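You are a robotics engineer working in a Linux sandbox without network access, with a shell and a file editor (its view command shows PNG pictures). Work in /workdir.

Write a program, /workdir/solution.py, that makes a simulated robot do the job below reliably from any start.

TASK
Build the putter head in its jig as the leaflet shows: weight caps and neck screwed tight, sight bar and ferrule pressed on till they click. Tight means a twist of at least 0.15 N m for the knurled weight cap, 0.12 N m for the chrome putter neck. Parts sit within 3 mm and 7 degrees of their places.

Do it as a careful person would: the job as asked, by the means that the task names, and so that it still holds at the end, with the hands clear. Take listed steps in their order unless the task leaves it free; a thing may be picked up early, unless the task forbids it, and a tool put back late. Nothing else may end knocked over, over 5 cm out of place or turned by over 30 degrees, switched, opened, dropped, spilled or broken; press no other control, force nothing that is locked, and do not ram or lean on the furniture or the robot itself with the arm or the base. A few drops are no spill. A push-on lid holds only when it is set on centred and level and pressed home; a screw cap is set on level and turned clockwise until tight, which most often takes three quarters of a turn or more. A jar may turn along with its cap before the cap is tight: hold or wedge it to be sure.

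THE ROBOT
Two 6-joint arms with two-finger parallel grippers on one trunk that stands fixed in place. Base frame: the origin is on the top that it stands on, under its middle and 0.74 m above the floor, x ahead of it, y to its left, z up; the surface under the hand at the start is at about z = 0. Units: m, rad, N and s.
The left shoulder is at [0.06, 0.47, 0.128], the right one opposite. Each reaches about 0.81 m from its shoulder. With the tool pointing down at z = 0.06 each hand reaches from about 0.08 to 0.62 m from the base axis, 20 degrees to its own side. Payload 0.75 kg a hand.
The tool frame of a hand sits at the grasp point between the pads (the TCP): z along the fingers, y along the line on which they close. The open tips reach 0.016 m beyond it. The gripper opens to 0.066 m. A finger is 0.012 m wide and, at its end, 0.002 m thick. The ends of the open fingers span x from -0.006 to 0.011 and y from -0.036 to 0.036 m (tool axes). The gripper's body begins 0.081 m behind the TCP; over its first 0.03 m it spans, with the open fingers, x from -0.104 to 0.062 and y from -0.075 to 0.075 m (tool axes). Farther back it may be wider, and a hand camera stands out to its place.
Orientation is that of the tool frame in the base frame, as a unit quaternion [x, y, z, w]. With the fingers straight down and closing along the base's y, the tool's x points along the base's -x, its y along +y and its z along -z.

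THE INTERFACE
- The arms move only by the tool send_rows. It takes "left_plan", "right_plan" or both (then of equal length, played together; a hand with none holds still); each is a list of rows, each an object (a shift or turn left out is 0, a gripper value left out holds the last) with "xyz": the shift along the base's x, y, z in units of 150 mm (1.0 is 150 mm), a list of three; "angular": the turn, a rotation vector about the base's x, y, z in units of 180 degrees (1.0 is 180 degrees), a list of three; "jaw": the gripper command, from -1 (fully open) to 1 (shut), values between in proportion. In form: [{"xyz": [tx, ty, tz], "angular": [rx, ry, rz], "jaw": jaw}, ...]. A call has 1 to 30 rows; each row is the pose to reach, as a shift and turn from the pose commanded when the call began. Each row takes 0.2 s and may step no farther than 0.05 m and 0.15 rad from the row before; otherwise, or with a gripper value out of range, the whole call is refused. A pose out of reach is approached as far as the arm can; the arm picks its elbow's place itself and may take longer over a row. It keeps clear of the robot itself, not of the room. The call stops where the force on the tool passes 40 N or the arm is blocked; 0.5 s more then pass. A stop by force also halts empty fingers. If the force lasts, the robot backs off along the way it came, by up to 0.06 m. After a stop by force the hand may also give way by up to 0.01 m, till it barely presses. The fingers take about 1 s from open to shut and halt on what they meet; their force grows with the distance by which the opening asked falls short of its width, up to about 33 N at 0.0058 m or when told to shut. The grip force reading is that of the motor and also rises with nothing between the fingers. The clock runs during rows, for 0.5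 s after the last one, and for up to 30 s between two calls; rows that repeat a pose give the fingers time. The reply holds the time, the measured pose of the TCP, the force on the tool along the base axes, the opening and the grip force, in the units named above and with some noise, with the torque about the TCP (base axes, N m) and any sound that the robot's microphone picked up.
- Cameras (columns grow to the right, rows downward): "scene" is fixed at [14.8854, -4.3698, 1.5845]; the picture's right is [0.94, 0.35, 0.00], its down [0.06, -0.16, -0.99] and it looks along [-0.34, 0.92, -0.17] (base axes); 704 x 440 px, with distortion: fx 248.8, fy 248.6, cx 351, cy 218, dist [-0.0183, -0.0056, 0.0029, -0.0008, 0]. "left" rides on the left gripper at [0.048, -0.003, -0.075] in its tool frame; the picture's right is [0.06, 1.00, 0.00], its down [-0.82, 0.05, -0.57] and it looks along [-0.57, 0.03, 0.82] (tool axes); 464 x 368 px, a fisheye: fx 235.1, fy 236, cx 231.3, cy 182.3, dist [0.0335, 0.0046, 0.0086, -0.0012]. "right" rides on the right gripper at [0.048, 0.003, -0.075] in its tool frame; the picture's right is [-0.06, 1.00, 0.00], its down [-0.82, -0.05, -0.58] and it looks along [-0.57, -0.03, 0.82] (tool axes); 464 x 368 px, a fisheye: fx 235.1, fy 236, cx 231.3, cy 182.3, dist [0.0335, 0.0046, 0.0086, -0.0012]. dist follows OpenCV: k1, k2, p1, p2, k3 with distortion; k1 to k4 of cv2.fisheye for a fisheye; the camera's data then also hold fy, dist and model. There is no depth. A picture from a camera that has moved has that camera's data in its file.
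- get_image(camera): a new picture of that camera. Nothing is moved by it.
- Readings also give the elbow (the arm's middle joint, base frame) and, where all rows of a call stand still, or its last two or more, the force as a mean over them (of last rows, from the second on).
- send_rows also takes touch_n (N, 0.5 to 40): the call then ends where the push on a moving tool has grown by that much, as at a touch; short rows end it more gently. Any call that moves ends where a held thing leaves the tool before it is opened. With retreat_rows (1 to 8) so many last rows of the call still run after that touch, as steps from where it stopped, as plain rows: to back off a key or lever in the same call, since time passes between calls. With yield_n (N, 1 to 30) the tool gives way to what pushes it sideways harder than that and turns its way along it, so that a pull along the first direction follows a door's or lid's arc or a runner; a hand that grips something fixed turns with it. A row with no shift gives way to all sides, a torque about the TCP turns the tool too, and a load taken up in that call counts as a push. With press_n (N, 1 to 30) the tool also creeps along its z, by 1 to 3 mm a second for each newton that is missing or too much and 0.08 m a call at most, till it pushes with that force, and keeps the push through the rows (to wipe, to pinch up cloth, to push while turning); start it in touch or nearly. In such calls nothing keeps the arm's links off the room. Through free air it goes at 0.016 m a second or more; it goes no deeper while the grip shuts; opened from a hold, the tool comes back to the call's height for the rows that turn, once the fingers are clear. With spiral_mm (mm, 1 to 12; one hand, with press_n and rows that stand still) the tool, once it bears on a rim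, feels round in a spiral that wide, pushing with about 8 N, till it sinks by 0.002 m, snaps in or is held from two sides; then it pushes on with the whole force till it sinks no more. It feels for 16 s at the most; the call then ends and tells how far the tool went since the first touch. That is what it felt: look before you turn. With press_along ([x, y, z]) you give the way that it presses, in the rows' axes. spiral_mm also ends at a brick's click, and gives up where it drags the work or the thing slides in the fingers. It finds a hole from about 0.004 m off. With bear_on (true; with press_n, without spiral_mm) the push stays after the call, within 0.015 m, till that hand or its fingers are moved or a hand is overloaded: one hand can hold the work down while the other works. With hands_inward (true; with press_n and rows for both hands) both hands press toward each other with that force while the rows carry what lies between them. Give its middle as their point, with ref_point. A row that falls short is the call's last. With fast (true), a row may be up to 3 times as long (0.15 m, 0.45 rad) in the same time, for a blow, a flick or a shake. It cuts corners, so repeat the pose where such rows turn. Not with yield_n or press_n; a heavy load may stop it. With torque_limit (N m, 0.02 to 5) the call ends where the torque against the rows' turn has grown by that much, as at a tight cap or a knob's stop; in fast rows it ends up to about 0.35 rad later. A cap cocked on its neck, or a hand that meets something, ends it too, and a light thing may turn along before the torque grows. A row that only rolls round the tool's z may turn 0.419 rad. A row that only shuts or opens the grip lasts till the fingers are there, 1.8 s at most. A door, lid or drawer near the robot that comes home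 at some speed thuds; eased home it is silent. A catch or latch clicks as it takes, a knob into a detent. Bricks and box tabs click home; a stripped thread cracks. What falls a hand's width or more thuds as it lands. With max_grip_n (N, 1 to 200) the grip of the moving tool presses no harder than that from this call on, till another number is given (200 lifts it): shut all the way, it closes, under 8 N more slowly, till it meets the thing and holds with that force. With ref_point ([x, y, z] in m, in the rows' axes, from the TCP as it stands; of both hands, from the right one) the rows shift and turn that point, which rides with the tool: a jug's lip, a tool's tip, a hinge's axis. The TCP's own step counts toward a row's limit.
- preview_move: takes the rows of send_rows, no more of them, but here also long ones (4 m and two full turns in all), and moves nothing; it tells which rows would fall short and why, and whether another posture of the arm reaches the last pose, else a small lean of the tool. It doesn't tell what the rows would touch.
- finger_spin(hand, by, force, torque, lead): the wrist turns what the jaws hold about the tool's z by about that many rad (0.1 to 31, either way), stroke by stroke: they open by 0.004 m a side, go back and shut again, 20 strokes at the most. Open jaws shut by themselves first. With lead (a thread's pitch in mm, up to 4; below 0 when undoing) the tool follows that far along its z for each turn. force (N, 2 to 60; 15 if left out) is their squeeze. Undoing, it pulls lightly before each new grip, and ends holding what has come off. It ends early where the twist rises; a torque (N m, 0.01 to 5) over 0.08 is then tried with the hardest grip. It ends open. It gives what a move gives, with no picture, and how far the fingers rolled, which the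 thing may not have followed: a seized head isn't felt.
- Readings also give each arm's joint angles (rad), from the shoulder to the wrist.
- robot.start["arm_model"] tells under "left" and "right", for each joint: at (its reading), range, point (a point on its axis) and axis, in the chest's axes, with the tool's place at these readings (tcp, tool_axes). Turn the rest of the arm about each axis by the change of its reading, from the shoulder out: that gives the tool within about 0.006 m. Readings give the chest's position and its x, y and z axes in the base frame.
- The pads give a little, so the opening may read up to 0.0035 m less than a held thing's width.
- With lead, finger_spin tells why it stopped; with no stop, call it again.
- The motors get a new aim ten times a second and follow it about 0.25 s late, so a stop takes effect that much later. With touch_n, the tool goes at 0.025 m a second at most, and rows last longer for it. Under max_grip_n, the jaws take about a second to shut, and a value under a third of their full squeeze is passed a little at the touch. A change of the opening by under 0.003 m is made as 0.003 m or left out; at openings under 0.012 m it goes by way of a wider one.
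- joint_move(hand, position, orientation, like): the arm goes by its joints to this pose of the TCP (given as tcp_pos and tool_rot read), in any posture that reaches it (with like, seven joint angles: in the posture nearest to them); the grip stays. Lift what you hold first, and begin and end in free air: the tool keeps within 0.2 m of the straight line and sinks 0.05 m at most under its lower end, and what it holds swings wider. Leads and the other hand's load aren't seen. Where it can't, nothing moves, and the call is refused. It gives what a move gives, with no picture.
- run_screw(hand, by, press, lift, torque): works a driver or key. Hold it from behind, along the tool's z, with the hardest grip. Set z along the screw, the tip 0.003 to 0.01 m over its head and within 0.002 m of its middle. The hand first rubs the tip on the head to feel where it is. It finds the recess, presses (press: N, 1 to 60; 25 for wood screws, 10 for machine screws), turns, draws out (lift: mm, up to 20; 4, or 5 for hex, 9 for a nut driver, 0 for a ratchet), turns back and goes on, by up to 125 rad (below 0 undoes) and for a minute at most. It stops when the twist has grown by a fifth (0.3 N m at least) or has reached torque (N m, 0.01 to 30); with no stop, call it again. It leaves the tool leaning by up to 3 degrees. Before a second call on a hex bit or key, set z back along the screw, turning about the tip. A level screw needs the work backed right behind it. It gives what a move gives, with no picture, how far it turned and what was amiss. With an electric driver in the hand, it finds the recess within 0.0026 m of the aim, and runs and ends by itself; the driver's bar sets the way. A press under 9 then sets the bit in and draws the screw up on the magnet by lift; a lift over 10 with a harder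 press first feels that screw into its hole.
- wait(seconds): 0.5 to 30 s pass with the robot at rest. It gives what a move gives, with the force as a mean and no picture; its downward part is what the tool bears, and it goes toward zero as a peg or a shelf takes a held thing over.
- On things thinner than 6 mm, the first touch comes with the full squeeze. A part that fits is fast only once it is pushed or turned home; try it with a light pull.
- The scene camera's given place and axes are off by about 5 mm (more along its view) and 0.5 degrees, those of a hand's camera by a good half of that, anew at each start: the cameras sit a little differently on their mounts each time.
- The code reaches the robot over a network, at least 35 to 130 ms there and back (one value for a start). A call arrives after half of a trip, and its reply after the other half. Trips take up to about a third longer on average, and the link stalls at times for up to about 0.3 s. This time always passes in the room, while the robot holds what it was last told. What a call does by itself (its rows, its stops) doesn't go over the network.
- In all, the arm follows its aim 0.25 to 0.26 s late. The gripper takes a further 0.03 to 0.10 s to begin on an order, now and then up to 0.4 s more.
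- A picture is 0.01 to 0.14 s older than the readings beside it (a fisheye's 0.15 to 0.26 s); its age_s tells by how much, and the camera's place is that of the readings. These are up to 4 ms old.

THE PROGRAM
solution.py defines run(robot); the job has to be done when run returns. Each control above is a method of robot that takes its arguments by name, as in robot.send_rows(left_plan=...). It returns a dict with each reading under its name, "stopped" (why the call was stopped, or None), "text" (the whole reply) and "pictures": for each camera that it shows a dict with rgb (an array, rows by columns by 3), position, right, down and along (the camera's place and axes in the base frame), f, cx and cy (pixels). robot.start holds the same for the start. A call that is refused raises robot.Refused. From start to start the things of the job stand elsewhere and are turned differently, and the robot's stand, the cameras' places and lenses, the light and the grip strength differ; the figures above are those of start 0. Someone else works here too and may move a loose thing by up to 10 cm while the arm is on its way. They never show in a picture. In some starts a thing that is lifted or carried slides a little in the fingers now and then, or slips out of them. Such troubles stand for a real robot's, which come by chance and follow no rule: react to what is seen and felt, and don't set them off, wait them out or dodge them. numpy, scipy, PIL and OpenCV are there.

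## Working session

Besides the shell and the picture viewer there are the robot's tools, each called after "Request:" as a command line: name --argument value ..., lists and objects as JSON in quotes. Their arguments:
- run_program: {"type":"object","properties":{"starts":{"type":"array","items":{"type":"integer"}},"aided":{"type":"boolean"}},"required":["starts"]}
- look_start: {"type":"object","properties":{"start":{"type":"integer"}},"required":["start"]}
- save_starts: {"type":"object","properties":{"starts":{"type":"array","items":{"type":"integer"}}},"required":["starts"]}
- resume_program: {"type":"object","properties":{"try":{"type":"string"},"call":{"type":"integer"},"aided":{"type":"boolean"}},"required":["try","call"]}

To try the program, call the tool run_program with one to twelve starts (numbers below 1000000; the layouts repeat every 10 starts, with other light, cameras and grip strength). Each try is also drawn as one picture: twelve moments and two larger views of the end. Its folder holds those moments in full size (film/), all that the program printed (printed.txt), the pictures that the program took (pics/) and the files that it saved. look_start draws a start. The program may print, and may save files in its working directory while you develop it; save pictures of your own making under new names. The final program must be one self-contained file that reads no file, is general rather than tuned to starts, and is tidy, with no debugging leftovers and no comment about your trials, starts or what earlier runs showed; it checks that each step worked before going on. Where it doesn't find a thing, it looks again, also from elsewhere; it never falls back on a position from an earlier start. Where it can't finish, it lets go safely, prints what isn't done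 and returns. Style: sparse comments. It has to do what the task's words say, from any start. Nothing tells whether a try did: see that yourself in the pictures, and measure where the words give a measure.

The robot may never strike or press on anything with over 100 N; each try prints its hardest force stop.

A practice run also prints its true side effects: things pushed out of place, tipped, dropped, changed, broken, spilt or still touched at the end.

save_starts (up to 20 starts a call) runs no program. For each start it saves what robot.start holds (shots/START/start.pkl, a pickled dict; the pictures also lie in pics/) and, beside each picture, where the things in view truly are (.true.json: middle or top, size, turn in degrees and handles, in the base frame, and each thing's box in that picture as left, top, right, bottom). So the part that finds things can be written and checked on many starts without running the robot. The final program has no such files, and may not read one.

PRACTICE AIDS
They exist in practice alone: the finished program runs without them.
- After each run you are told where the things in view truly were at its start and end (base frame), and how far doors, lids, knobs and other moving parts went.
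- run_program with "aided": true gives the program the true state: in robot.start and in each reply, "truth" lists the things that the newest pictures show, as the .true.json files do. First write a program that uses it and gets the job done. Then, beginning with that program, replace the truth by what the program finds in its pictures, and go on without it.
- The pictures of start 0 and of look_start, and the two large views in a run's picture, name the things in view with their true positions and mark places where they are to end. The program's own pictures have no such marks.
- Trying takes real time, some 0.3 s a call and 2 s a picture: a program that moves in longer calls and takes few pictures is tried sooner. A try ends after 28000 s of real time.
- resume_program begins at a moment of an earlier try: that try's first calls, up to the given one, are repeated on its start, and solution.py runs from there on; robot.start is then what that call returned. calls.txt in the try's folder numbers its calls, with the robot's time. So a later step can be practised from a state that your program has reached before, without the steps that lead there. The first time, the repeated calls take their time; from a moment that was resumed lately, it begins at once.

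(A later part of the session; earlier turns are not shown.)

Request:
run_program --starts '[0,100,110,101,102,103,104,105,106,107,108,109]' --aided true

```text
start 0: the program ran to its end; ended at 1415 s after 864 calls; force stops 0; side effects: none; picture: runs/017_start0/film.png
truly, at the start (base frame, m): black putter frame middle [0.368, -0.303, 0.018], turned 102.0 degrees; orange face insert middle [0.379, -0.513, 0.02], turned 65.0 degrees; blue damper block middle [0.355, 0.103, 0.015], turned 65.0 degrees; brass weight ring middle [0.448, 0.02, 0.012], turned 65.0 degrees; red weight ring middle [0.5, 0.128, 0.012], turned 65.0 degrees; brass weight ring middle [0.474, 0.074, 0.012], turned 65.0 degrees; red weight ring middle [0.526, 0.182, 0.012], turned 65.0 degrees; white crown plate middle [0.301, -0.478, 0.02], turned 65.0 degrees; knurled weight cap middle [0.394, 0.045, 0.014], turned 65.0 degrees; knurled weight cap middle [0.42, 0.1, 0.014], turned 65.0 degrees; red sight bar middle [0.4, 0.198, 0.013], turned 155.0 degrees; chrome putter neck middle [0.446, 0.154, 0.039], turned 65.0 degrees; black ferrule middle [0.471, 0.208, 0.016], turned 65.0 degrees; leaflet middle [0.166, -0.152, 0.133], turned 92.0 degrees; wooden peg board middle [0.435, 0.126, 0.008], turned 65.0 degrees; wooden plate rest middle [0.31, -0.482, 0.008], turned 65.0 degrees
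truly, at the end (base frame, m): black putter frame middle [0.365, -0.12, 0.032], turned 90.0 degrees; orange face insert middle [0.411, -0.119, 0.029], turned 90.0 degrees; red weight ring middle [0.333, -0.158, 0.03], turned 120.0 degrees; brass weight ring middle [0.333, -0.08, 0.022], turned 6.0 degrees; red weight ring middle [0.333, -0.081, 0.03], turned 57.0 degrees; white crown plate middle [0.363, -0.12, 0.038], turned 91.0 degrees; knurled weight cap middle [0.333, -0.081, 0.04], turned 21.0 degrees; knurled weight cap middle [0.333, -0.159, 0.04], turned 9.0 degrees; red sight bar middle [0.354, -0.12, 0.045], turned 90.0 degrees; chrome putter neck middle [0.399, -0.075, 0.071], turned 25.0 degrees; black ferrule middle [0.399, -0.075, 0.09], turned 30.0 degrees; wooden plate rest middle [0.311, -0.482, 0.008], turned 66.0 degrees
frame:28 dampe:35 face :34 brass:29 brass:31 red r:29 red r:38 weigh:155 weigh:161 crown:35 sight:32 neck:183 ferru:46 calls 864 pics 110 cpu 78

start 100: the program ran to its end; ended at 1353 s after 860 calls; force stops 1, the hardest at 40 N; side effects: none; picture: runs/017_start100/film.png
truly, at the start (base frame, m): black putter frame middle [0.368, -0.303, 0.018], turned 102.0 degrees; orange face insert middle [0.379, -0.513, 0.02], turned 65.0 degrees; blue damper block middle [0.355, 0.103, 0.015], turned 65.0 degrees; brass weight ring middle [0.448, 0.02, 0.012], turned 65.0 degrees; red weight ring middle [0.5, 0.128, 0.012], turned 65.0 degrees; brass weight ring middle [0.474, 0.074, 0.012], turned 65.0 degrees; red weight ring middle [0.526, 0.182, 0.012], turned 65.0 degrees; white crown plate middle [0.301, -0.478, 0.02], turned 65.0 degrees; knurled weight cap middle [0.394, 0.045, 0.014],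 turned 65.0 degrees; knurled weight cap middle [0.42, 0.1, 0.014], turned 65.0 degrees; red sight bar middle [0.4, 0.198, 0.013], turned 155.0 degrees; chrome putter neck middle [0.446, 0.154, 0.039], turned 65.0 degrees; black ferrule middle [0.471, 0.208, 0.016], turned 65.0 degrees; leaflet middle [0.166, -0.152, 0.133], turned 92.0 degrees; wooden peg board middle [0.435, 0.126, 0.008], turned 65.0 degrees; wooden plate rest middle [0.31, -0.482, 0.008], turned 65.0 degrees
truly, at the end (base frame, m): black putter frame middle [0.365, -0.12, 0.032], turned 90.0 degrees; orange face insert middle [0.411, -0.119, 0.029], turned 90.0 degrees; brass weight ring middle [0.333, -0.158, 0.022], turned 21.0 degrees; red weight ring middle [0.334, -0.159, 0.03], turned 147.0 degrees; brass weight ring middle [0.333, -0.081, 0.022], turned -22.0 degrees; red weight ring middle [0.333, -0.08, 0.03], turned 56.0 degrees; white crown plate middle [0.364, -0.119, 0.038], turned 90.0 degrees; knurled weight cap middle [0.333, -0.081, 0.04], turned 25.0 degrees; knurled weight cap middle [0.333, -0.159, 0.04], turned 31.0 degrees; red sight bar middle [0.354, -0.119, 0.045], turned 90.0 degrees; chrome putter neck middle [0.399, -0.075, 0.071], turned 55.0 degrees; black ferrule middle [0.399, -0.075, 0.09], turned 27.0 degrees; wooden plate rest middle [0.31, -0.482, 0.008], turned 65.0 degrees
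frame:37 dampe:36 face :29 brass:39 brass:28 red r:27 red r:27 weigh:156 weigh:182 crown:36 sight:33 neck:187 ferru:37 calls 860 pics 107 cpu 55

start 110: the program ran to its end; ended at 1393 s after 874 calls; force stops 1, the hardest at 40 N; side effects: none; picture: runs/017_start110/film.png
truly, at the start (base frame, m): black putter frame middle [0.368, -0.303, 0.018], turned 102.0 degrees; orange face insert middle [0.379, -0.513, 0.02], turned 65.0 degrees; blue damper block middle [0.355, 0.103, 0.015], turned 65.0 degrees; brass weight ring middle [0.448, 0.02, 0.012], turned 65.0 degrees; red weight ring middle [0.5, 0.128, 0.012], turned 65.0 degrees; brass weight ring middle [0.474, 0.074, 0.012], turned 65.0 degrees; red weight ring middle [0.526, 0.182, 0.012], turned 65.0 degrees; white crown plate middle [0.301, -0.478, 0.02], turned 65.0 degrees; knurled weight cap middle [0.394, 0.045, 0.014], turned 65.0 degrees; knurled weight cap middle [0.42, 0.1, 0.014], turned 65.0 degrees; red sight bar middle [0.4, 0.198, 0.013], turned 155.0 degrees; chrome putter neck middle [0.446, 0.154, 0.039], turned 65.0 degrees; black ferrule middle [0.471, 0.208, 0.016], turned 65.0 degrees; leaflet middle [0.166, -0.152, 0.133], turned 92.0 degrees; wooden peg board middle [0.435, 0.126, 0.008], turned 65.0 degrees; wooden plate rest middle [0.31, -0.482, 0.008], turned 65.0 degrees
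truly, at the end (base frame, m): black putter frame middle [0.365, -0.12, 0.032], turned 90.0 degrees; orange face insert middle [0.411, -0.121, 0.029], turned 90.0 degrees; brass weight ring middle [0.333, -0.158, 0.022], turned 51.0 degrees; red weight ring middle [0.332, -0.158, 0.03], turned 119.0 degrees; brass weight ring middle [0.333, -0.082, 0.022], turned 7.0 degrees; red weight ring middle [0.333, -0.082, 0.03], turned 91.0 degrees; white crown plate middle [0.364, -0.121, 0.038], turned 90.0 degrees; knurled weight cap middle [0.333, -0.081, 0.04], turned 27.0 degrees; knurled weight cap middle [0.333, -0.159, 0.04], turned 26.0 degrees; red sight bar middle [0.354, -0.121, 0.045], turned 89.0 degrees; chrome putter neck middle [0.399, -0.076, 0.071], turned 25.0 degrees; black ferrule middle [0.399, -0.076, 0.09], turned 8.0 degrees; wooden plate rest middle [0.31, -0.482, 0.008], turned 66.0 degrees
frame:27 dampe:31 face :33 brass:36 brass:29 red r:29 red r:33 weigh:145 weigh:173 crown:31 sight:31 neck:212 ferru:59 calls 874 pics 108 cpu 59

start 101: the program ran to its end; ended at 1335 s after 857 calls; force stops 0; side effects: none; picture: runs/017_start101/film.png
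truly, at the start (base frame, m): black putter frame middle [0.248, 0.048, 0.018], turned -89.0 degrees; orange face insert middle [0.171, 0.206, 0.02], turned -99.0 degrees; blue damper block middle [0.382, -0.369, 0.015], turned -97.0 degrees; brass weight ring middle [0.267, -0.318, 0.012], turned -97.0 degrees; red weight ring middle [0.252, -0.437, 0.012], turned -97.0 degrees; brass weight ring middle [0.26, -0.378, 0.012], turned -97.0 degrees; red weight ring middle [0.244, -0.497, 0.012], turned -97.0 degrees; white crown plate middle [0.255, 0.193, 0.02], turned -99.0 degrees; knurled weight cap middle [0.327, -0.326, 0.014], turned -97.0 degrees; knurled weight cap middle [0.319, -0.386, 0.014], turned -97.0 degrees; red sight bar middle [0.368, -0.473, 0.013], turned -7.0 degrees; chrome putter neck middle [0.312, -0.445, 0.039], turned -97.0 degrees; black ferrule middle [0.304, -0.505, 0.016], turned -97.0 degrees; wooden peg board middle [0.313, -0.415, 0.008], turned -97.0 degrees; leaflet middle [0.584, -0.231, 0.133], turned -89.0 degrees; wooden plate rest middle [0.245, 0.194, 0.008], turned -99.0 degrees
truly, at the end (base frame, m): black putter frame middle [0.285, -0.13, 0.032], turned -90.0 degrees; orange face insert middle [0.239, -0.13, 0.029], turned -90.0 degrees; blue damper block middle [0.25, -0.131, 0.027], turned -91.0 degrees; brass weight ring middle [0.316, -0.091, 0.022], turned -52.0 degrees; red weight ring middle [0.317, -0.092, 0.03], turned -31.0 degrees; brass weight ring middle [0.316, -0.17, 0.022], turned -82.0 degrees; red weight ring middle [0.317, -0.169, 0.03], turned -31.0 degrees; white crown plate middle [0.286, -0.13, 0.038], turned -90.0 degrees; knurled weight cap middle [0.317, -0.169, 0.04], turned -62.0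 degrees; knurled weight cap middle [0.317, -0.091, 0.04], turned -60.0 degrees; red sight bar middle [0.296, -0.13, 0.045], turned -91.0 degrees; chrome putter neck middle [0.251, -0.176, 0.071], turned -40.0 degrees; black ferrule middle [0.251, -0.176, 0.09], turned -31.0 degrees; wooden peg board middle [0.314, -0.415, 0.008], turned -97.0 degrees; wooden plate rest middle [0.245, 0.195, 0.008], turned -99.0 degrees; leaflet middle [0.584, -0.231, 0.133], turned -89.0 degrees
frame:29 dampe:36 face :63 brass:32 brass:30 red r:28 red r:40 weigh:135 weigh:148 crown:84 sight:28 neck:165 ferru:34 calls 857 pics 102 cpu 43

start 102: the program ran to its end; ended at 1222 s after 772 calls; force stops 1, the hardest at 45 N; side effects: mallet crown is still touched; mallet neck is still touched; mallet cap is still touched; picture: runs/017_start102/film.png
truly, at the start (base frame, m): black putter frame middle [0.178, 0.061, 0.018], turned -97.0 degrees; orange face insert middle [0.115, 0.194, 0.02], turned -63.0 degrees; blue damper block middle [0.334, -0.345, 0.015], turned -77.0 degrees; brass weight ring middle [0.209, -0.339, 0.012], turned -77.0 degrees; red weight ring middle [0.236, -0.455, 0.012], turned -77.0 degrees; brass weight ring middle [0.222, -0.397, 0.012], turned -77.0 degrees; red weight ring middle [0.25, -0.514, 0.012], turned -77.0 degrees; white crown plate middle [0.191, 0.232, 0.02], turned -63.0 degrees; knurled weight cap middle [0.267, -0.325, 0.014], turned -77.0 degrees; knurled weight cap middle [0.281, -0.383, 0.014], turned -77.0 degrees; red sight bar middle [0.357, -0.448, 0.013], turned 13.0 degrees; chrome putter neck middle [0.294, -0.442, 0.039], turned -77.0 degrees; black ferrule middle [0.308, -0.5, 0.016],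 turned -77.0 degrees; wooden peg board middle [0.285, -0.413, 0.008], turned -77.0 degrees; leaflet middle [0.519, -0.218, 0.133], turned -88.0 degrees; wooden plate rest middle [0.182, 0.228, 0.008], turned -63.0 degrees
truly, at the end (base frame, m): black putter frame middle [0.356, -0.589, 0.192], turned 164.0 degrees; orange face insert middle [0.37, -0.549, 0.174], turned 164.0 degrees; blue damper block middle [0.367, -0.559, 0.176], turned 164.0 degrees; brass weight ring middle [0.384, -0.631, 0.2], turned -160.0 degrees; red weight ring middle [0.383, -0.628, 0.208], turned -140.0 degrees; brass weight ring middle [0.309, -0.61, 0.189], turned -168.0 degrees; red weight ring middle [0.309, -0.607, 0.196], turned -114.0 degrees; white crown plate middle [0.356, -0.586, 0.201], turned 164.0 degrees; knurled weight cap middle [0.309, -0.603, 0.206], turned -163.0 degrees; knurled weight cap middle [0.383, -0.625, 0.217], turned -142.0 degrees; red sight bar middle [0.353, -0.592, 0.211], turned 164.0 degrees; chrome putter neck middle [0.322, -0.531, 0.212], turned -130.0 degrees; black ferrule middle [0.308, -0.501, 0.016], turned -77.0 degrees; wooden peg board middle [0.285, -0.414, 0.008], turned -77.0 degrees; leaflet middle [0.519, -0.218, 0.133], turned -88.0 degrees; wooden plate rest middle [0.182, 0.228, 0.008], turned -63.0 degrees
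Not finished: the neck isn't where it was. Not fitted: neck, ferrule.
frame:27 dampe:33 face :33 brass:28 brass:29 red r:24 red r:36 weigh:156 weigh:138 crown:64 sight:32 neck:FAILED calls 772 pics 99 cpu 62

start 103: the program ran to its end; ended at 1201 s after 781 calls; force stops 0; side effects: none; picture: runs/017_start103/film.png
truly, at the start (base frame, m): black putter frame middle [0.318, 0.06, 0.018], turned -94.0 degrees; orange face insert middle [0.104, 0.215, 0.02], turned -87.0 degrees; blue damper block middle [0.376, -0.306, 0.015], turned -90.0 degrees; brass weight ring middle [0.256, -0.271, 0.012], turned -90.0 degrees; red weight ring middle [0.257, -0.391, 0.012], turned -90.0 degrees; brass weight ring middle [0.257, -0.331, 0.012], turned -90.0 degrees; red weight ring middle [0.257, -0.451, 0.012], turned -90.0 degrees; white crown plate middle [0.189, 0.22, 0.02], turned -87.0 degrees; knurled weight cap middle [0.316, -0.271, 0.014], turned -90.0 degrees; knurled weight cap middle [0.317, -0.331, 0.014], turned -90.0 degrees; red sight bar middle [0.377, -0.411, 0.013], turned 0.0 degrees; chrome putter neck middle [0.317, -0.391, 0.039], turned -90.0 degrees; black ferrule middle [0.317, -0.451, 0.016], turned -90.0 degrees; wooden peg board middle [0.314, -0.361, 0.008], turned -90.0 degrees; leaflet middle [0.55, -0.131, 0.133], turned -96.0 degrees; wooden plate rest middle [0.179, 0.22, 0.008], turned -87.0 degrees
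truly, at the end (base frame, m): black putter frame middle [0.285, -0.13, 0.032], turned -90.0 degrees; orange face insert middle [0.239, -0.13, 0.029], turned -90.0 degrees; blue damper block middle [0.251, -0.131, 0.027], turned -90.0 degrees; brass weight ring middle [0.317, -0.091, 0.022], turned -97.0 degrees; red weight ring middle [0.317, -0.091, 0.03], turned -52.0 degrees; brass weight ring middle [0.317, -0.17, 0.022], turned -81.0 degrees; red weight ring middle [0.318, -0.169, 0.03], turned -29.0 degrees; white crown plate middle [0.286, -0.13, 0.038], turned -90.0 degrees; knurled weight cap middle [0.317, -0.169, 0.04], turned -49.0 degrees; knurled weight cap middle [0.317, -0.091, 0.04], turned -53.0 degrees; red sight bar middle [0.296, -0.13, 0.045], turned -90.0 degrees; chrome putter neck middle [0.251, -0.175, 0.071], turned -38.0 degrees; black ferrule middle [0.251, -0.175, 0.09], turned -31.0 degrees; wooden peg board middle [0.314, -0.361, 0.008], turned -90.0 degrees; wooden plate rest middle [0.18, 0.22, 0.008], turned -87.0 degrees
frame:32 dampe:36 face :34 brass:29 brass:26 red r:28 red r:25 weigh:135 weigh:132 crown:61 sight:31 neck:164 ferru:42 calls 781 pics 98 cpu 41

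start 104: the program ran to its end; ended at 1165 s after 782 calls; force stops 0; side effects: none; picture: runs/017_start104/film.png
truly, at the start (base frame, m): black putter frame middle [0.303, 0.06, 0.018], turned -89.0 degrees; orange face insert middle [0.122, 0.216, 0.02], turned -89.0 degrees; blue damper block middle [0.309, -0.32, 0.015], turned -88.0 degrees; brass weight ring middle [0.188, -0.289, 0.012], turned -88.0 degrees; red weight ring middle [0.192, -0.409, 0.012], turned -88.0 degrees; brass weight ring middle [0.19, -0.349, 0.012], turned -88.0 degrees; red weight ring middle [0.194, -0.469, 0.012], turned -88.0 degrees; white crown plate middle [0.207, 0.217, 0.02], turned -89.0 degrees; knurled weight cap middle [0.248, -0.287, 0.014], turned -88.0 degrees; knurled weight cap middle [0.25, -0.347, 0.014], turned -88.0 degrees; red sight bar middle [0.313, -0.425, 0.013], turned 2.0 degrees; chrome putter neck middle [0.252, -0.407, 0.039], turned -88.0 degrees; black ferrule middle [0.254, -0.467, 0.016], turned -88.0 degrees; wooden peg board middle [0.248, -0.377, 0.008], turned -88.0 degrees; wooden plate rest middle [0.197, 0.217, 0.008], turned -89.0 degrees; leaflet middle [0.543, -0.048, 0.133], turned -86.0 degrees
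truly, at the end (base frame, m): black putter frame middle [0.285, -0.13, 0.032], turned -90.0 degrees; orange face insert middle [0.239, -0.13, 0.029], turned -90.0 degrees; blue damper block middle [0.25, -0.131, 0.027], turned -90.0 degrees; brass weight ring middle [0.316, -0.092, 0.022], turned -99.0 degrees; red weight ring middle [0.316, -0.092, 0.03], turned -51.0 degrees; brass weight ring middle [0.317, -0.169, 0.022], turned -85.0 degrees; red weight ring middle [0.316, -0.17, 0.03], turned -30.0 degrees; white crown plate middle [0.285, -0.131, 0.038], turned -91.0 degrees; knurled weight cap middle [0.317, -0.169, 0.04], turned -60.0 degrees; knurled weight cap middle [0.317, -0.091, 0.04], turned -62.0 degrees; red sight bar middle [0.295, -0.131, 0.045], turned -91.0 degrees; chrome putter neck middle [0.251, -0.175, 0.071], turned -34.0 degrees; black ferrule middle [0.251, -0.175, 0.09], turned -31.0 degrees; wooden peg board middle [0.25, -0.375, 0.008], turned -88.0 degrees; wooden plate rest middle [0.197, 0.217, 0.008], turned -89.0 degrees
frame:33 dampe:26 face :38 brass:27 brass:35 red r:28 red r:32 weigh:131 weigh:128 crown:54 sight:42 neck:163 ferru:40 calls 782 pics 97 cpu 40

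start 105: the program ran to its end; ended at 1211 s after 784 calls; force stops 0; side effects: none; picture: runs/017_start105/film.png
truly, at the start (base frame, m): black putter frame middle [0.14, 0.005, 0.018], turned -122.0 degrees; orange face insert middle [0.285, 0.12, 0.02], turned -80.0 degrees; blue damper block middle [0.349, -0.32, 0.015], turned -91.0 degrees; brass weight ring middle [0.229, -0.283, 0.012], turned -91.0 degrees; red weight ring middle [0.228, -0.403, 0.012], turned -91.0 degrees; brass weight ring middle [0.228, -0.343, 0.012], turned -91.0 degrees; red weight ring middle [0.227, -0.463, 0.012], turned -91.0 degrees; white crown plate middle [0.369, 0.135, 0.02], turned -80.0 degrees; knurled weight cap middle [0.289, -0.284, 0.014], turned -91.0 degrees; knurled weight cap middle [0.288, -0.344, 0.014], turned -91.0 degrees; red sight bar middle [0.347, -0.425, 0.013], turned -1.0 degrees; chrome putter neck middle [0.288, -0.404, 0.039], turned -91.0 degrees; black ferrule middle [0.287, -0.464, 0.016], turned -91.0 degrees; wooden plate rest middle [0.359, 0.133, 0.008], turned -80.0 degrees; wooden peg board middle [0.285, -0.374, 0.008], turned -91.0 degrees; leaflet middle [0.544, -0.203, 0.133], turned -103.0 degrees
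truly, at the end (base frame, m): black putter frame middle [0.285, -0.13, 0.032], turned -90.0 degrees; orange face insert middle [0.239, -0.13, 0.029], turned -90.0 degrees; brass weight ring middle [0.318, -0.091, 0.022], turned -98.0 degrees; red weight ring middle [0.317, -0.092, 0.03], turned -52.0 degrees; brass weight ring middle [0.316, -0.17, 0.022], turned -81.0 degrees; red weight ring middle [0.316, -0.169, 0.03], turned -30.0 degrees; white crown plate middle [0.285, -0.131, 0.038], turned -91.0 degrees; knurled weight cap middle [0.317, -0.17, 0.04], turned -62.0 degrees; knurled weight cap middle [0.317, -0.092, 0.04], turned -61.0 degrees; red sight bar middle [0.295, -0.131, 0.045], turned -91.0 degrees; chrome putter neck middle [0.251, -0.175, 0.071], turned -35.0 degrees; black ferrule middle [0.251, -0.175, 0.09], turned -30.0 degrees; wooden peg board middle [0.287, -0.373, 0.008], turned -91.0 degrees; leaflet middle [0.544, -0.203, 0.133], turned -103.0 degrees
frame:34 dampe:25 face :35 brass:40 brass:26 red r:27 red r:30 weigh:137 weigh:132 crown:61 sight:35 neck:162 ferru:35 calls 784 pics 97 cpu 40

start 106: the program ran to its end; ended at 1237 s after 821 calls; force stops 0; side effects: none; picture: runs/017_start106/film.png
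truly, at the start (base frame, m): black putter frame middle [0.166, 0.026, 0.018], turned -75.0 degrees; orange face insert middle [0.138, 0.183, 0.02], turned -81.0 degrees; blue damper block middle [0.367, -0.302, 0.015], turned -84.0 degrees; brass weight ring middle [0.244, -0.28, 0.012], turned -84.0 degrees; red weight ring middle [0.256, -0.399, 0.012], turned -84.0 degrees; brass weight ring middle [0.25, -0.339, 0.012], turned -84.0 degrees; red weight ring middle [0.262, -0.459, 0.012], turned -84.0 degrees; white crown plate middle [0.222, 0.197, 0.02], turned -81.0 degrees; knurled weight cap middle [0.304, -0.274, 0.014], turned -84.0 degrees; knurled weight cap middle [0.31, -0.333, 0.014], turned -84.0 degrees; red sight bar middle [0.378, -0.407, 0.013], turned 6.0 degrees; chrome putter neck middle [0.316, -0.393, 0.039], turned -84.0 degrees; black ferrule middle [0.322, -0.453, 0.016], turned -84.0 degrees; wooden plate rest middle [0.212, 0.195, 0.008], turned -81.0 degrees; wooden peg board middle [0.31, -0.363, 0.008], turned -84.0 degrees; leaflet middle [0.549, -0.235, 0.133], turned -95.0 degrees
truly, at the end (base frame, m): black putter frame middle [0.285, -0.13, 0.032], turned -90.0 degrees; orange face insert middle [0.239, -0.13, 0.029], turned -90.0 degrees; blue damper block middle [0.251, -0.13, 0.027], turned -90.0 degrees; brass weight ring middle [0.317, -0.091, 0.022], turned -51.0 degrees; red weight ring middle [0.317, -0.091, 0.03], turned -33.0 degrees; brass weight ring middle [0.317, -0.169, 0.022], turned -82.0 degrees; red weight ring middle [0.317, -0.17, 0.03], turned -27.0 degrees; white crown plate middle [0.287, -0.129, 0.038], turned -90.0 degrees; knurled weight cap middle [0.317, -0.169, 0.04], turned -56.0 degrees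; knurled weight cap middle [0.317, -0.091, 0.04], turned -75.0 degrees; red sight bar middle [0.296, -0.129, 0.045], turned -91.0 degrees; chrome putter neck middle [0.251, -0.175, 0.071], turned -35.0 degrees; black ferrule middle [0.251, -0.175, 0.09], turned -31.0 degrees; wooden peg board middle [0.311, -0.364, 0.008], turned -84.0 degrees; leaflet middle [0.549, -0.235, 0.133], turned -95.0 degrees; wooden plate rest middle [0.21, 0.195, 0.008], turned -80.0 degrees
frame:36 dampe:30 face :31 brass:29 brass:30 red r:30 red r:36 weigh:132 weigh:164 crown:60 sight:38 neck:165 ferru:34 calls 821 pics 97 cpu 40

start 107: the program ran to its end; ended at 1168 s after 791 calls; force stops 0; side effects: none; picture: runs/017_start107/film.png
truly, at the start (base frame, m): black putter frame middle [0.29, 0.063, 0.018], turned -89.0 degrees; orange face insert middle [0.147, 0.223, 0.02], turned -92.0 degrees; blue damper block middle [0.382, -0.306, 0.015], turned -76.0 degrees; brass weight ring middle [0.257, -0.3, 0.012], turned -76.0 degrees; red weight ring middle [0.285, -0.417, 0.012], turned -76.0 degrees; brass weight ring middle [0.271, -0.358, 0.012], turned -76.0 degrees; red weight ring middle [0.299, -0.475, 0.012], turned -76.0 degrees; white crown plate middle [0.232, 0.219, 0.02], turned -92.0 degrees; knurled weight cap middle [0.315, -0.286, 0.014], turned -76.0 degrees; knurled weight cap middle [0.329, -0.344, 0.014], turned -76.0 degrees; red sight bar middle [0.406, -0.408, 0.013], turned 14.0 degrees; chrome putter neck middle [0.343, -0.403, 0.039], turned -76.0 degrees; black ferrule middle [0.357, -0.461, 0.016], turned -76.0 degrees; wooden peg board middle [0.334, -0.374, 0.008], turned -76.0 degrees; leaflet middle [0.565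, -0.168, 0.133], turned -91.0 degrees; wooden plate rest middle [0.222, 0.219, 0.008], turned -92.0 degrees
truly, at the end (base frame, m): black putter frame middle [0.285, -0.13, 0.032], turned -90.0 degrees; orange face insert middle [0.239, -0.131, 0.029], turned -90.0 degrees; blue damper block middle [0.25, -0.131, 0.027], turned -89.0 degrees; red weight ring middle [0.316, -0.092, 0.03], turned -30.0 degrees; brass weight ring middle [0.317, -0.17, 0.022], turned -81.0 degrees; red weight ring middle [0.316, -0.169, 0.03], turned -30.0 degrees; white crown plate middle [0.286, -0.13, 0.038], turned -89.0 degrees; knurled weight cap middle [0.317, -0.169, 0.04], turned -76.0 degrees; knurled weight cap middle [0.317, -0.091, 0.04], turned -50.0 degrees; red sight bar middle [0.296, -0.13, 0.045], turned -90.0 degrees; chrome putter neck middle [0.251, -0.175, 0.071], turned -35.0 degrees; black ferrule middle [0.251, -0.175, 0.09], turned -29.0 degrees; wooden peg board middle [0.334, -0.374, 0.008], turned -77.0 degrees; wooden plate rest middle [0.222, 0.219, 0.008], turned -92.0 degrees
frame:32 dampe:34 face :34 brass:34 brass:32 red r:24 red r:25 weigh:133 weigh:151 crown:65 sight:29 neck:163 ferru:30 calls 791 pics 97 cpu 40

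start 108: the program ran to its end; ended at 1243 s after 782 calls; force stops 0; side effects: none; picture: runs/017_start108/film.png
truly, at the start (base frame, m): black putter frame middle [0.305, 0.06, 0.018], turned -85.0 degrees; orange face insert middle [0.137, 0.249, 0.02], turned -103.0 degrees; blue damper block middle [0.327, -0.313, 0.015], turned -73.0 degrees; brass weight ring middle [0.202, -0.315, 0.012], turned -73.0 degrees; red weight ring middle [0.237, -0.43, 0.012], turned -73.0 degrees; brass weight ring middle [0.22, -0.372, 0.012], turned -73.0 degrees; red weight ring middle [0.255, -0.487, 0.012], turned -73.0 degrees; white crown plate middle [0.22, 0.23, 0.02], turned -103.0 degrees; knurled weight cap middle [0.26, -0.297, 0.014], turned -73.0 degrees; knurled weight cap middle [0.277, -0.355, 0.014], turned -73.0 degrees; red sight bar middle [0.358, -0.414, 0.013], turned 17.0 degrees; chrome putter neck middle [0.295, -0.412, 0.039], turned -73.0 degrees; black ferrule middle [0.312, -0.47, 0.016], turned -73.0 degrees; wooden peg board middle [0.284, -0.384, 0.008], turned -73.0 degrees; leaflet middle [0.548, -0.195, 0.133], turned -89.0 degrees; wooden plate rest middle [0.21, 0.232, 0.008], turned -103.0 degrees
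truly, at the end (base frame, m): black putter frame middle [0.285, -0.13, 0.032], turned -90.0 degrees; orange face insert middle [0.24, -0.129, 0.029], turned -90.0 degrees; blue damper block middle [0.251, -0.13, 0.027], turned -90.0 degrees; red weight ring middle [0.317, -0.09, 0.03], turned -51.0 degrees; brass weight ring middle [0.318, -0.169, 0.022], turned -60.0 degrees; red weight ring middle [0.317, -0.169, 0.03], turned -9.0 degrees; white crown plate middle [0.286, -0.13, 0.038], turned -90.0 degrees; knurled weight cap middle [0.317, -0.169, 0.04], turned -61.0 degrees; knurled weight cap middle [0.317, -0.091, 0.04], turned -33.0 degrees; red sight bar middle [0.296, -0.13, 0.045], turned -91.0 degrees; chrome putter neck middle [0.251, -0.175, 0.071], turned -39.0 degrees; black ferrule middle [0.251, -0.175, 0.09], turned -5.0 degrees; wooden peg board middle [0.284, -0.384, 0.008], turned -73.0 degrees; wooden plate rest middle [0.21, 0.232, 0.008], turned -103.0 degrees; leaflet middle [0.548, -0.195, 0.133], turned -89.0 degrees
frame:28 dampe:27 face :32 brass:31 brass:30 red r:33 red r:35 weigh:132 weigh:137 crown:58 sight:34 neck:170 ferru:30 calls 782 pics 97 cpu 40

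start 109: the program ran to its end; ended at 1123 s after 765 calls; force stops 0; side effects: none; picture: runs/017_start109/film.png
truly, at the start (base frame, m): black putter frame middle [0.157, 0.023, 0.018], turned -73.0 degrees; orange face insert middle [0.329, 0.079, 0.02], turned -54.0 degrees; blue damper block middle [0.331, -0.345, 0.015], turned -95.0 degrees; brass weight ring middle [0.215, -0.299, 0.012], turned -95.0 degrees; red weight ring middle [0.204, -0.418, 0.012], turned -95.0 degrees; brass weight ring middle [0.21, -0.358, 0.012], turned -95.0 degrees; red weight ring middle [0.199, -0.478, 0.012], turned -95.0 degrees; white crown plate middle [0.397, 0.129, 0.02], turned -54.0 degrees; knurled weight cap middle [0.275, -0.304, 0.014], turned -95.0 degrees; knurled weight cap middle [0.269, -0.364, 0.014], turned -95.0 degrees; red sight bar middle [0.322, -0.449, 0.013], turned -5.0 degrees; chrome putter neck middle [0.264, -0.424, 0.039], turned -95.0 degrees; black ferrule middle [0.258, -0.483, 0.016], turned -95.0 degrees; wooden peg board middle [0.264, -0.394, 0.008], turned -95.0 degrees; leaflet middle [0.535, -0.234, 0.133], turned -97.0 degrees; wooden plate rest middle [0.389, 0.123, 0.008], turned -54.0 degrees
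truly, at the end (base frame, m): black putter frame middle [0.285, -0.13, 0.032], turned -90.0 degrees; orange face insert middle [0.239, -0.13, 0.029], turned -90.0 degrees; blue damper block middle [0.25, -0.131, 0.027], turned -89.0 degrees; brass weight ring middle [0.317, -0.092, 0.022], turned -96.0 degrees; red weight ring middle [0.316, -0.092, 0.03], turned -47.0 degrees; brass weight ring middle [0.317, -0.169, 0.022], turned -122.0 degrees; red weight ring middle [0.316, -0.17, 0.03], turned -30.0 degrees; white crown plate middle [0.286, -0.131, 0.038], turned -90.0 degrees; knurled weight cap middle [0.317, -0.169, 0.04], turned -92.0 degrees; knurled weight cap middle [0.317, -0.091, 0.04], turned -63.0 degrees; red sight bar middle [0.296, -0.131, 0.045], turned -90.0 degrees; chrome putter neck middle [0.251, -0.175, 0.071], turned -33.0 degrees; black ferrule middle [0.251, -0.175, 0.09], turned -30.0 degrees; wooden peg board middle [0.265, -0.394, 0.008], turned -95.0 degrees; leaflet middle [0.535, -0.234, 0.133], turned -97.0 degrees
frame:28 dampe:38 face :34 brass:32 brass:27 red r:28 red r:33 weigh:139 weigh:128 crown:47 sight:31 neck:159 ferru:36 calls 765 pics 93 cpu 39
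```

```bash
cd /workdir && cp -r src tools/src_v3 && for s in 0 100 110 101 102 103 104 105 106 107 108 109; do echo "== $s"; grep -E "TROUBLE|stopped in|SLIP|FORGET" runs/017_start$s/notes.txt | cut -c1-170; done; awk '/=== STEP 11/{f=1} f' runs/017_start102/notes.txt | grep -v "REPLY send_rows None | $" | grep -v " rank " | cut -c1-200 | tail -n 75
```

```text
== 0
== 100
#739 REPLY send_rows stopped in row 3 (right hand): the force on the tool passed its limit at 40 N (the readings are from after the stop); the commanded pose is now the m
#739 TROUBLE neck Failed('the right arm was stopped')
== 110
#524 SLIP 5
#685 REPLY send_rows stopped in row 4 (right hand): the force on the tool passed its limit at 40 N (the readings are from after the stop); the commanded pose is now the m
#685 TROUBLE neck Failed('the right arm was stopped')
#708 SLIP 0
#852 REPLY send_rows stopped in row 5 (left hand): the held thing left the tool; the commanded pose is now the measured one | stopped in row 5 (left hand): the held thing
#852 TROUBLE ferrule Lost('the ferrule slipped out of the fingers')
== 101
#579 TROUBLE crown plate Lost("the fingers don't get round the crown plate")
== 102
#722 REPLY send_rows stopped in row 4 (right hand): the force on the tool passed its limit at 45 N (the readings are from after the stop); the commanded pose is now the m
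#722 TROUBLE neck Failed('the right arm was stopped')
#728 TROUBLE neck Lost("the neck isn't where it was")
#733 TROUBLE neck Lost("the neck isn't where it was")
#738 TROUBLE neck Lost("the neck isn't where it was")
#743 TROUBLE neck Lost("the neck isn't where it was")
#748 TROUBLE neck Lost("the neck isn't where it was")
#753 TROUBLE neck Lost("the neck isn't where it was")
#758 TROUBLE neck Lost("the neck isn't where it was")
#763 TROUBLE neck Lost("the neck isn't where it was")
#768 TROUBLE neck Lost("the neck isn't where it was")
== 103
== 104
== 105
== 106
#490 SLIP 6
#505 SLIP 4
== 107
#485 SLIP 4
== 108
== 109
#686  twist 1.35 -0.03 [0.21 0.15 0.07] h 3.11 1.89 [-0.8 -1.6  1.8] 15.10
#687  twist 1.65 -0.08 [0.27 0.02 0.02] h 2.94 1.76 [-0.9 -2.7  1.7] 15.10
#688  twist 1.95 -0.02 [0.16 0.1  0.08] h 2.87 1.78 [-0.3  0.   1.9] 15.10
#689  twist 2.25 -0.02 [0.17 0.03 0.08] h 2.90 1.61 [-1.4 -2.7  1. ] 15.10
#690  twist 2.55 -0.06 [-0.02  0.18  0.04] h 2.91 1.48 [0.5 0.4 2. ] 15.10
#691  twist 2.69 -0.05 [0.07 0.11 0.04] h 2.85 1.38 [1.4 0.1 1.9] 15.10
#697  steer 2 0 [ 0.41  0.7  -0.  ] -1.17 [ 0.88  0.46 -0.13]
#698 shut 15.10 [-0.1 -0.8  0.1]
#700  twist -2.26 0.05 [0.11 0.03 0.14] h 2.74 2.10 [1.8 0.5 5.1] 15.10
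#701  twist -1.96 0.04 [0.12 0.12 0.13] h 2.71 2.05 [1.  2.4 6.8] 15.10
#702  twist -1.67 0.05 [0.05 0.03 0.15] h 2.59 1.95 [2.7 3.9 9.9] 15.10
#703  twist -1.37 0.02 [ 0.13 -0.01  0.12] h 2.59 1.92 [1.6 2.1 5.4] 15.10
#704  twist -1.06 -0.01 [0.01 0.07 0.09] h 2.44 1.97 [1.2 1.9 7.4] 15.10
#705  twist -0.77 0.01 [-0.04  0.04  0.11] h 2.12 1.92 [0.8 3.1 7.3] 15.10
#706  twist -0.47 -0.01 [-0.05  0.05  0.09] h 2.16 1.79 [2.  5.1 7.7] 15.10
#707  twist -0.16 -0.04 [-0.06  0.15  0.06] h 2.17 1.58 [2.8 4.8 6.4] 15.10
#708  twist 0.14 -0.01 [-0.15  0.22  0.08] h 2.06 1.67 [5.  5.  7.7] 15.10
#709  twist 0.44 0.03 [-0.08  0.1   0.12] h 1.86 1.72 [2.6 4.  6.6] 15.10
#710  twist 0.76 -0.06 [0.02 0.27 0.04] h 1.88 1.59 [2.3 4.2 8.3] 15.10
#711  twist 1.06 -0.06 [0.1  0.23 0.03] h 1.82 1.71 [3.1 4.6 3.9] 15.10
#712  twist 1.36 0.00 [0.13 0.05 0.09] h 1.85 1.92 [1.5 0.4 5. ] 15.10
#713  twist 1.67 -0.01 [0.22 0.09 0.08] h 1.83 1.99 [ 0.9 -0.5  3.9] 15.10
#714  twist 1.96 0.01 [0.24 0.07 0.1 ] h 1.70 2.16 [2.1 0.7 1.3] 15.10
#715  twist 2.26 0.02 [0.22 0.06 0.11] h 1.73 2.20 [1.8 0.4 1.5] 15.10
#716  twist 2.56 -0.02 [0.21 0.09 0.07] h 1.66 2.27 [1.4 1.  4.3] 15.10
#717  twist 2.69 0.03 [0.31 0.05 0.12] h 1.68 2.26 [ 0.8 -2.   5.5] 15.10
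#722 REPLY send_rows stopped in row 4 (right hand): the force on the tool passed its limit at 45 N (the readings are from after the stop); the commanded pose is now the measured one | stopped in row 4
#722 TROUBLE neck Failed('the right arm was stopped')
#725 route right 0 3.97 16.50 7 4
#728 orient right jig 0.21 [-0.15 0.53 0.59 | -0.15 -0.03 0.04] global [-0.62 0.16 -0.59 | -0.04 -0.48 -0.04]
#728 locate neck 0.03 [-0.07 0.37 0.00 | -0.00 -0.00 0.02]
#728   truth locate neck (205.6 -170.9 40.0 y150.1 t0.0) true [ 162. -172.  114.] yaw -50.0 tilt 22, est-true [ 43.6   1.1 -43.3]
#728 TROUBLE neck Lost("the neck isn't where it was")
#731 route right 0 4.00 10.04 3 4
#733 orient right jig 0.19 [0.11 0.30 0.32 | -0.14 0.03 0.04] global [-0.36 -0.08 -0.84 | -0.03 -0.42 -0.04]
#733 locate neck 0.19 [-0.76 -9.77 -0.00 | 0.00 0.00 0.00]
#733   truth locate neck (205.6 -170.9 40.0 y150.1 t0.0) true [ 164. -170.  116.] yaw -50.0 tilt 22, est-true [ 41.6  -0.9 -45.3]
#733 TROUBLE neck Lost("the neck isn't where it was")
#736 route right 0 3.99 10.27 3 4
#738 orient right jig 0.20 [-0.22 0.33 0.18 | -0.16 0.01 0.10] global [-0.71 -0.05 -0.99 | -0.06 -0.44 0.02]
#738 locate neck 0.02 [-0.41 -0.22 0.00 | 0.00 -0.00 0.04]
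#738   truth locate neck (205.6 -170.9 40.0 y150.1 t0.0) true [ 162. -171.  117.] yaw -50.0 tilt 22, est-true [ 43.6   0.1 -46.3]
#738 TROUBLE neck Lost("the neck isn't where it was")
#741 route right 0 4.00 12.19 3 4
#743 orient right jig 0.20 [-0.01 0.44 -0.24 | -0.19 0.00 -0.04] global [-0.49 0.06 -1.41 | -0.09 -0.45 -0.11]
#743 locate neck 0.01 [-0.22 0.07 0.00 | 0.00 -0.00 0.02]
#743   truth locate neck (205.6 -170.9 40.0 y150.1 t0.0) true [ 162. -170.  116.] yaw -50.0 tilt 22, est-true [ 43.6  -0.9 -45.3]
#743 TROUBLE neck Lost("the neck isn't where it was")
#746 route right 0 4.00 11.00 3 4
#748 orient right jig 0.20 [-0.09 0.46 0.18 | -0.15 -0.01 0.05] global [-0.57 0.09 -0.99 | -0.05 -0.47 -0.03]
#748 locate neck 0.04 [0.65 -1.12 -0.00 | -0.00 0.00 -0.25]
#748   truth locate neck (205.6 -170.9 40.0 y150.1 t0.0) true [ 162. -170.  116.] yaw -50.0 tilt 22, est-true [ 43.6  -0.9 -45.3]
#748 TROUBLE neck Lost("the neck isn't where it was")
#751 route right 0 4.00 12.56 3 4
#753 orient right jig 0.20 [-0.00 0.33 0.19 | -0.09 -0.04 0.03] global [-0.49 -0.04 -0.99 | 0.01 -0.49 -0.05]
#753 locate neck 0.01 [-0.26 -0.38 0.00 | 0.00 -0.00 -0.04]
#753   truth locate neck (205.6 -170.9 40.0 y150.1 t0.0) true [ 162. -171.  116.] yaw -50.0 tilt 22, est-true [ 43.6   0.1 -45.3]
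#753 TROUBLE neck Lost("the neck isn't where it was")
#756 route right 0 4.00 11.61 3 4
#758 orient right jig 0.20 [-0.31 0.28 0.28 | -0.14 -0.09 0.04] global [-0.79 -0.09 -0.89 | -0.03 -0.54 -0.03]
#758 locate neck 0.01 [-0.28 -0.53 0.00 | 0.00 -0.00 -0.02]
#758   truth locate neck (205.6 -170.9 40.0 y150.1 t0.0) true [ 162. -170.  116.] yaw -50.0 tilt 22, est-true [ 43.6  -0.9 -45.3]
#758 TROUBLE neck Lost("the neck isn't where it was")
#761 route right 0 3.95 11.66 3 4
#763 orient right jig 0.20 [-0.28 0.45 0.15 | -0.17 -0.07 0.06] global [-0.76 0.08 -1.03 | -0.07 -0.53 -0.02]
#763 locate neck 0.02 [-0.59 -0.65 0.00 | 0.00 -0.00 -0.04]
#763   truth locate neck (205.6 -170.9 40.0 y150.1 t0.0) true [ 161. -171.  116.] yaw -50.0 tilt 22, est-true [ 44.6   0.1 -45.3]
#763 TROUBLE neck Lost("the neck isn't where it was")
#766 route right 0 3.96 11.36 3 4
#768 orient right jig 0.21 [-0.27 0.34 0.29 | -0.14 0.02 -0.03] global [-0.75 -0.03 -0.88 | -0.03 -0.44 -0.11]
#768 locate neck 0.03 [-0.16 -0.03 0.00 | -0.00 -0.00 0.10]
#768   truth locate neck (205.6 -170.9 40.0 y150.1 t0.0) true [ 163. -170.  116.] yaw -50.0 tilt 23, est-true [ 42.6  -0.9 -45.3]
#768 TROUBLE neck Lost("the neck isn't where it was")
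#771 STEP FAILED neck the neck isn't where it was
#771 route right 0 1.01 13.66 3 1
```

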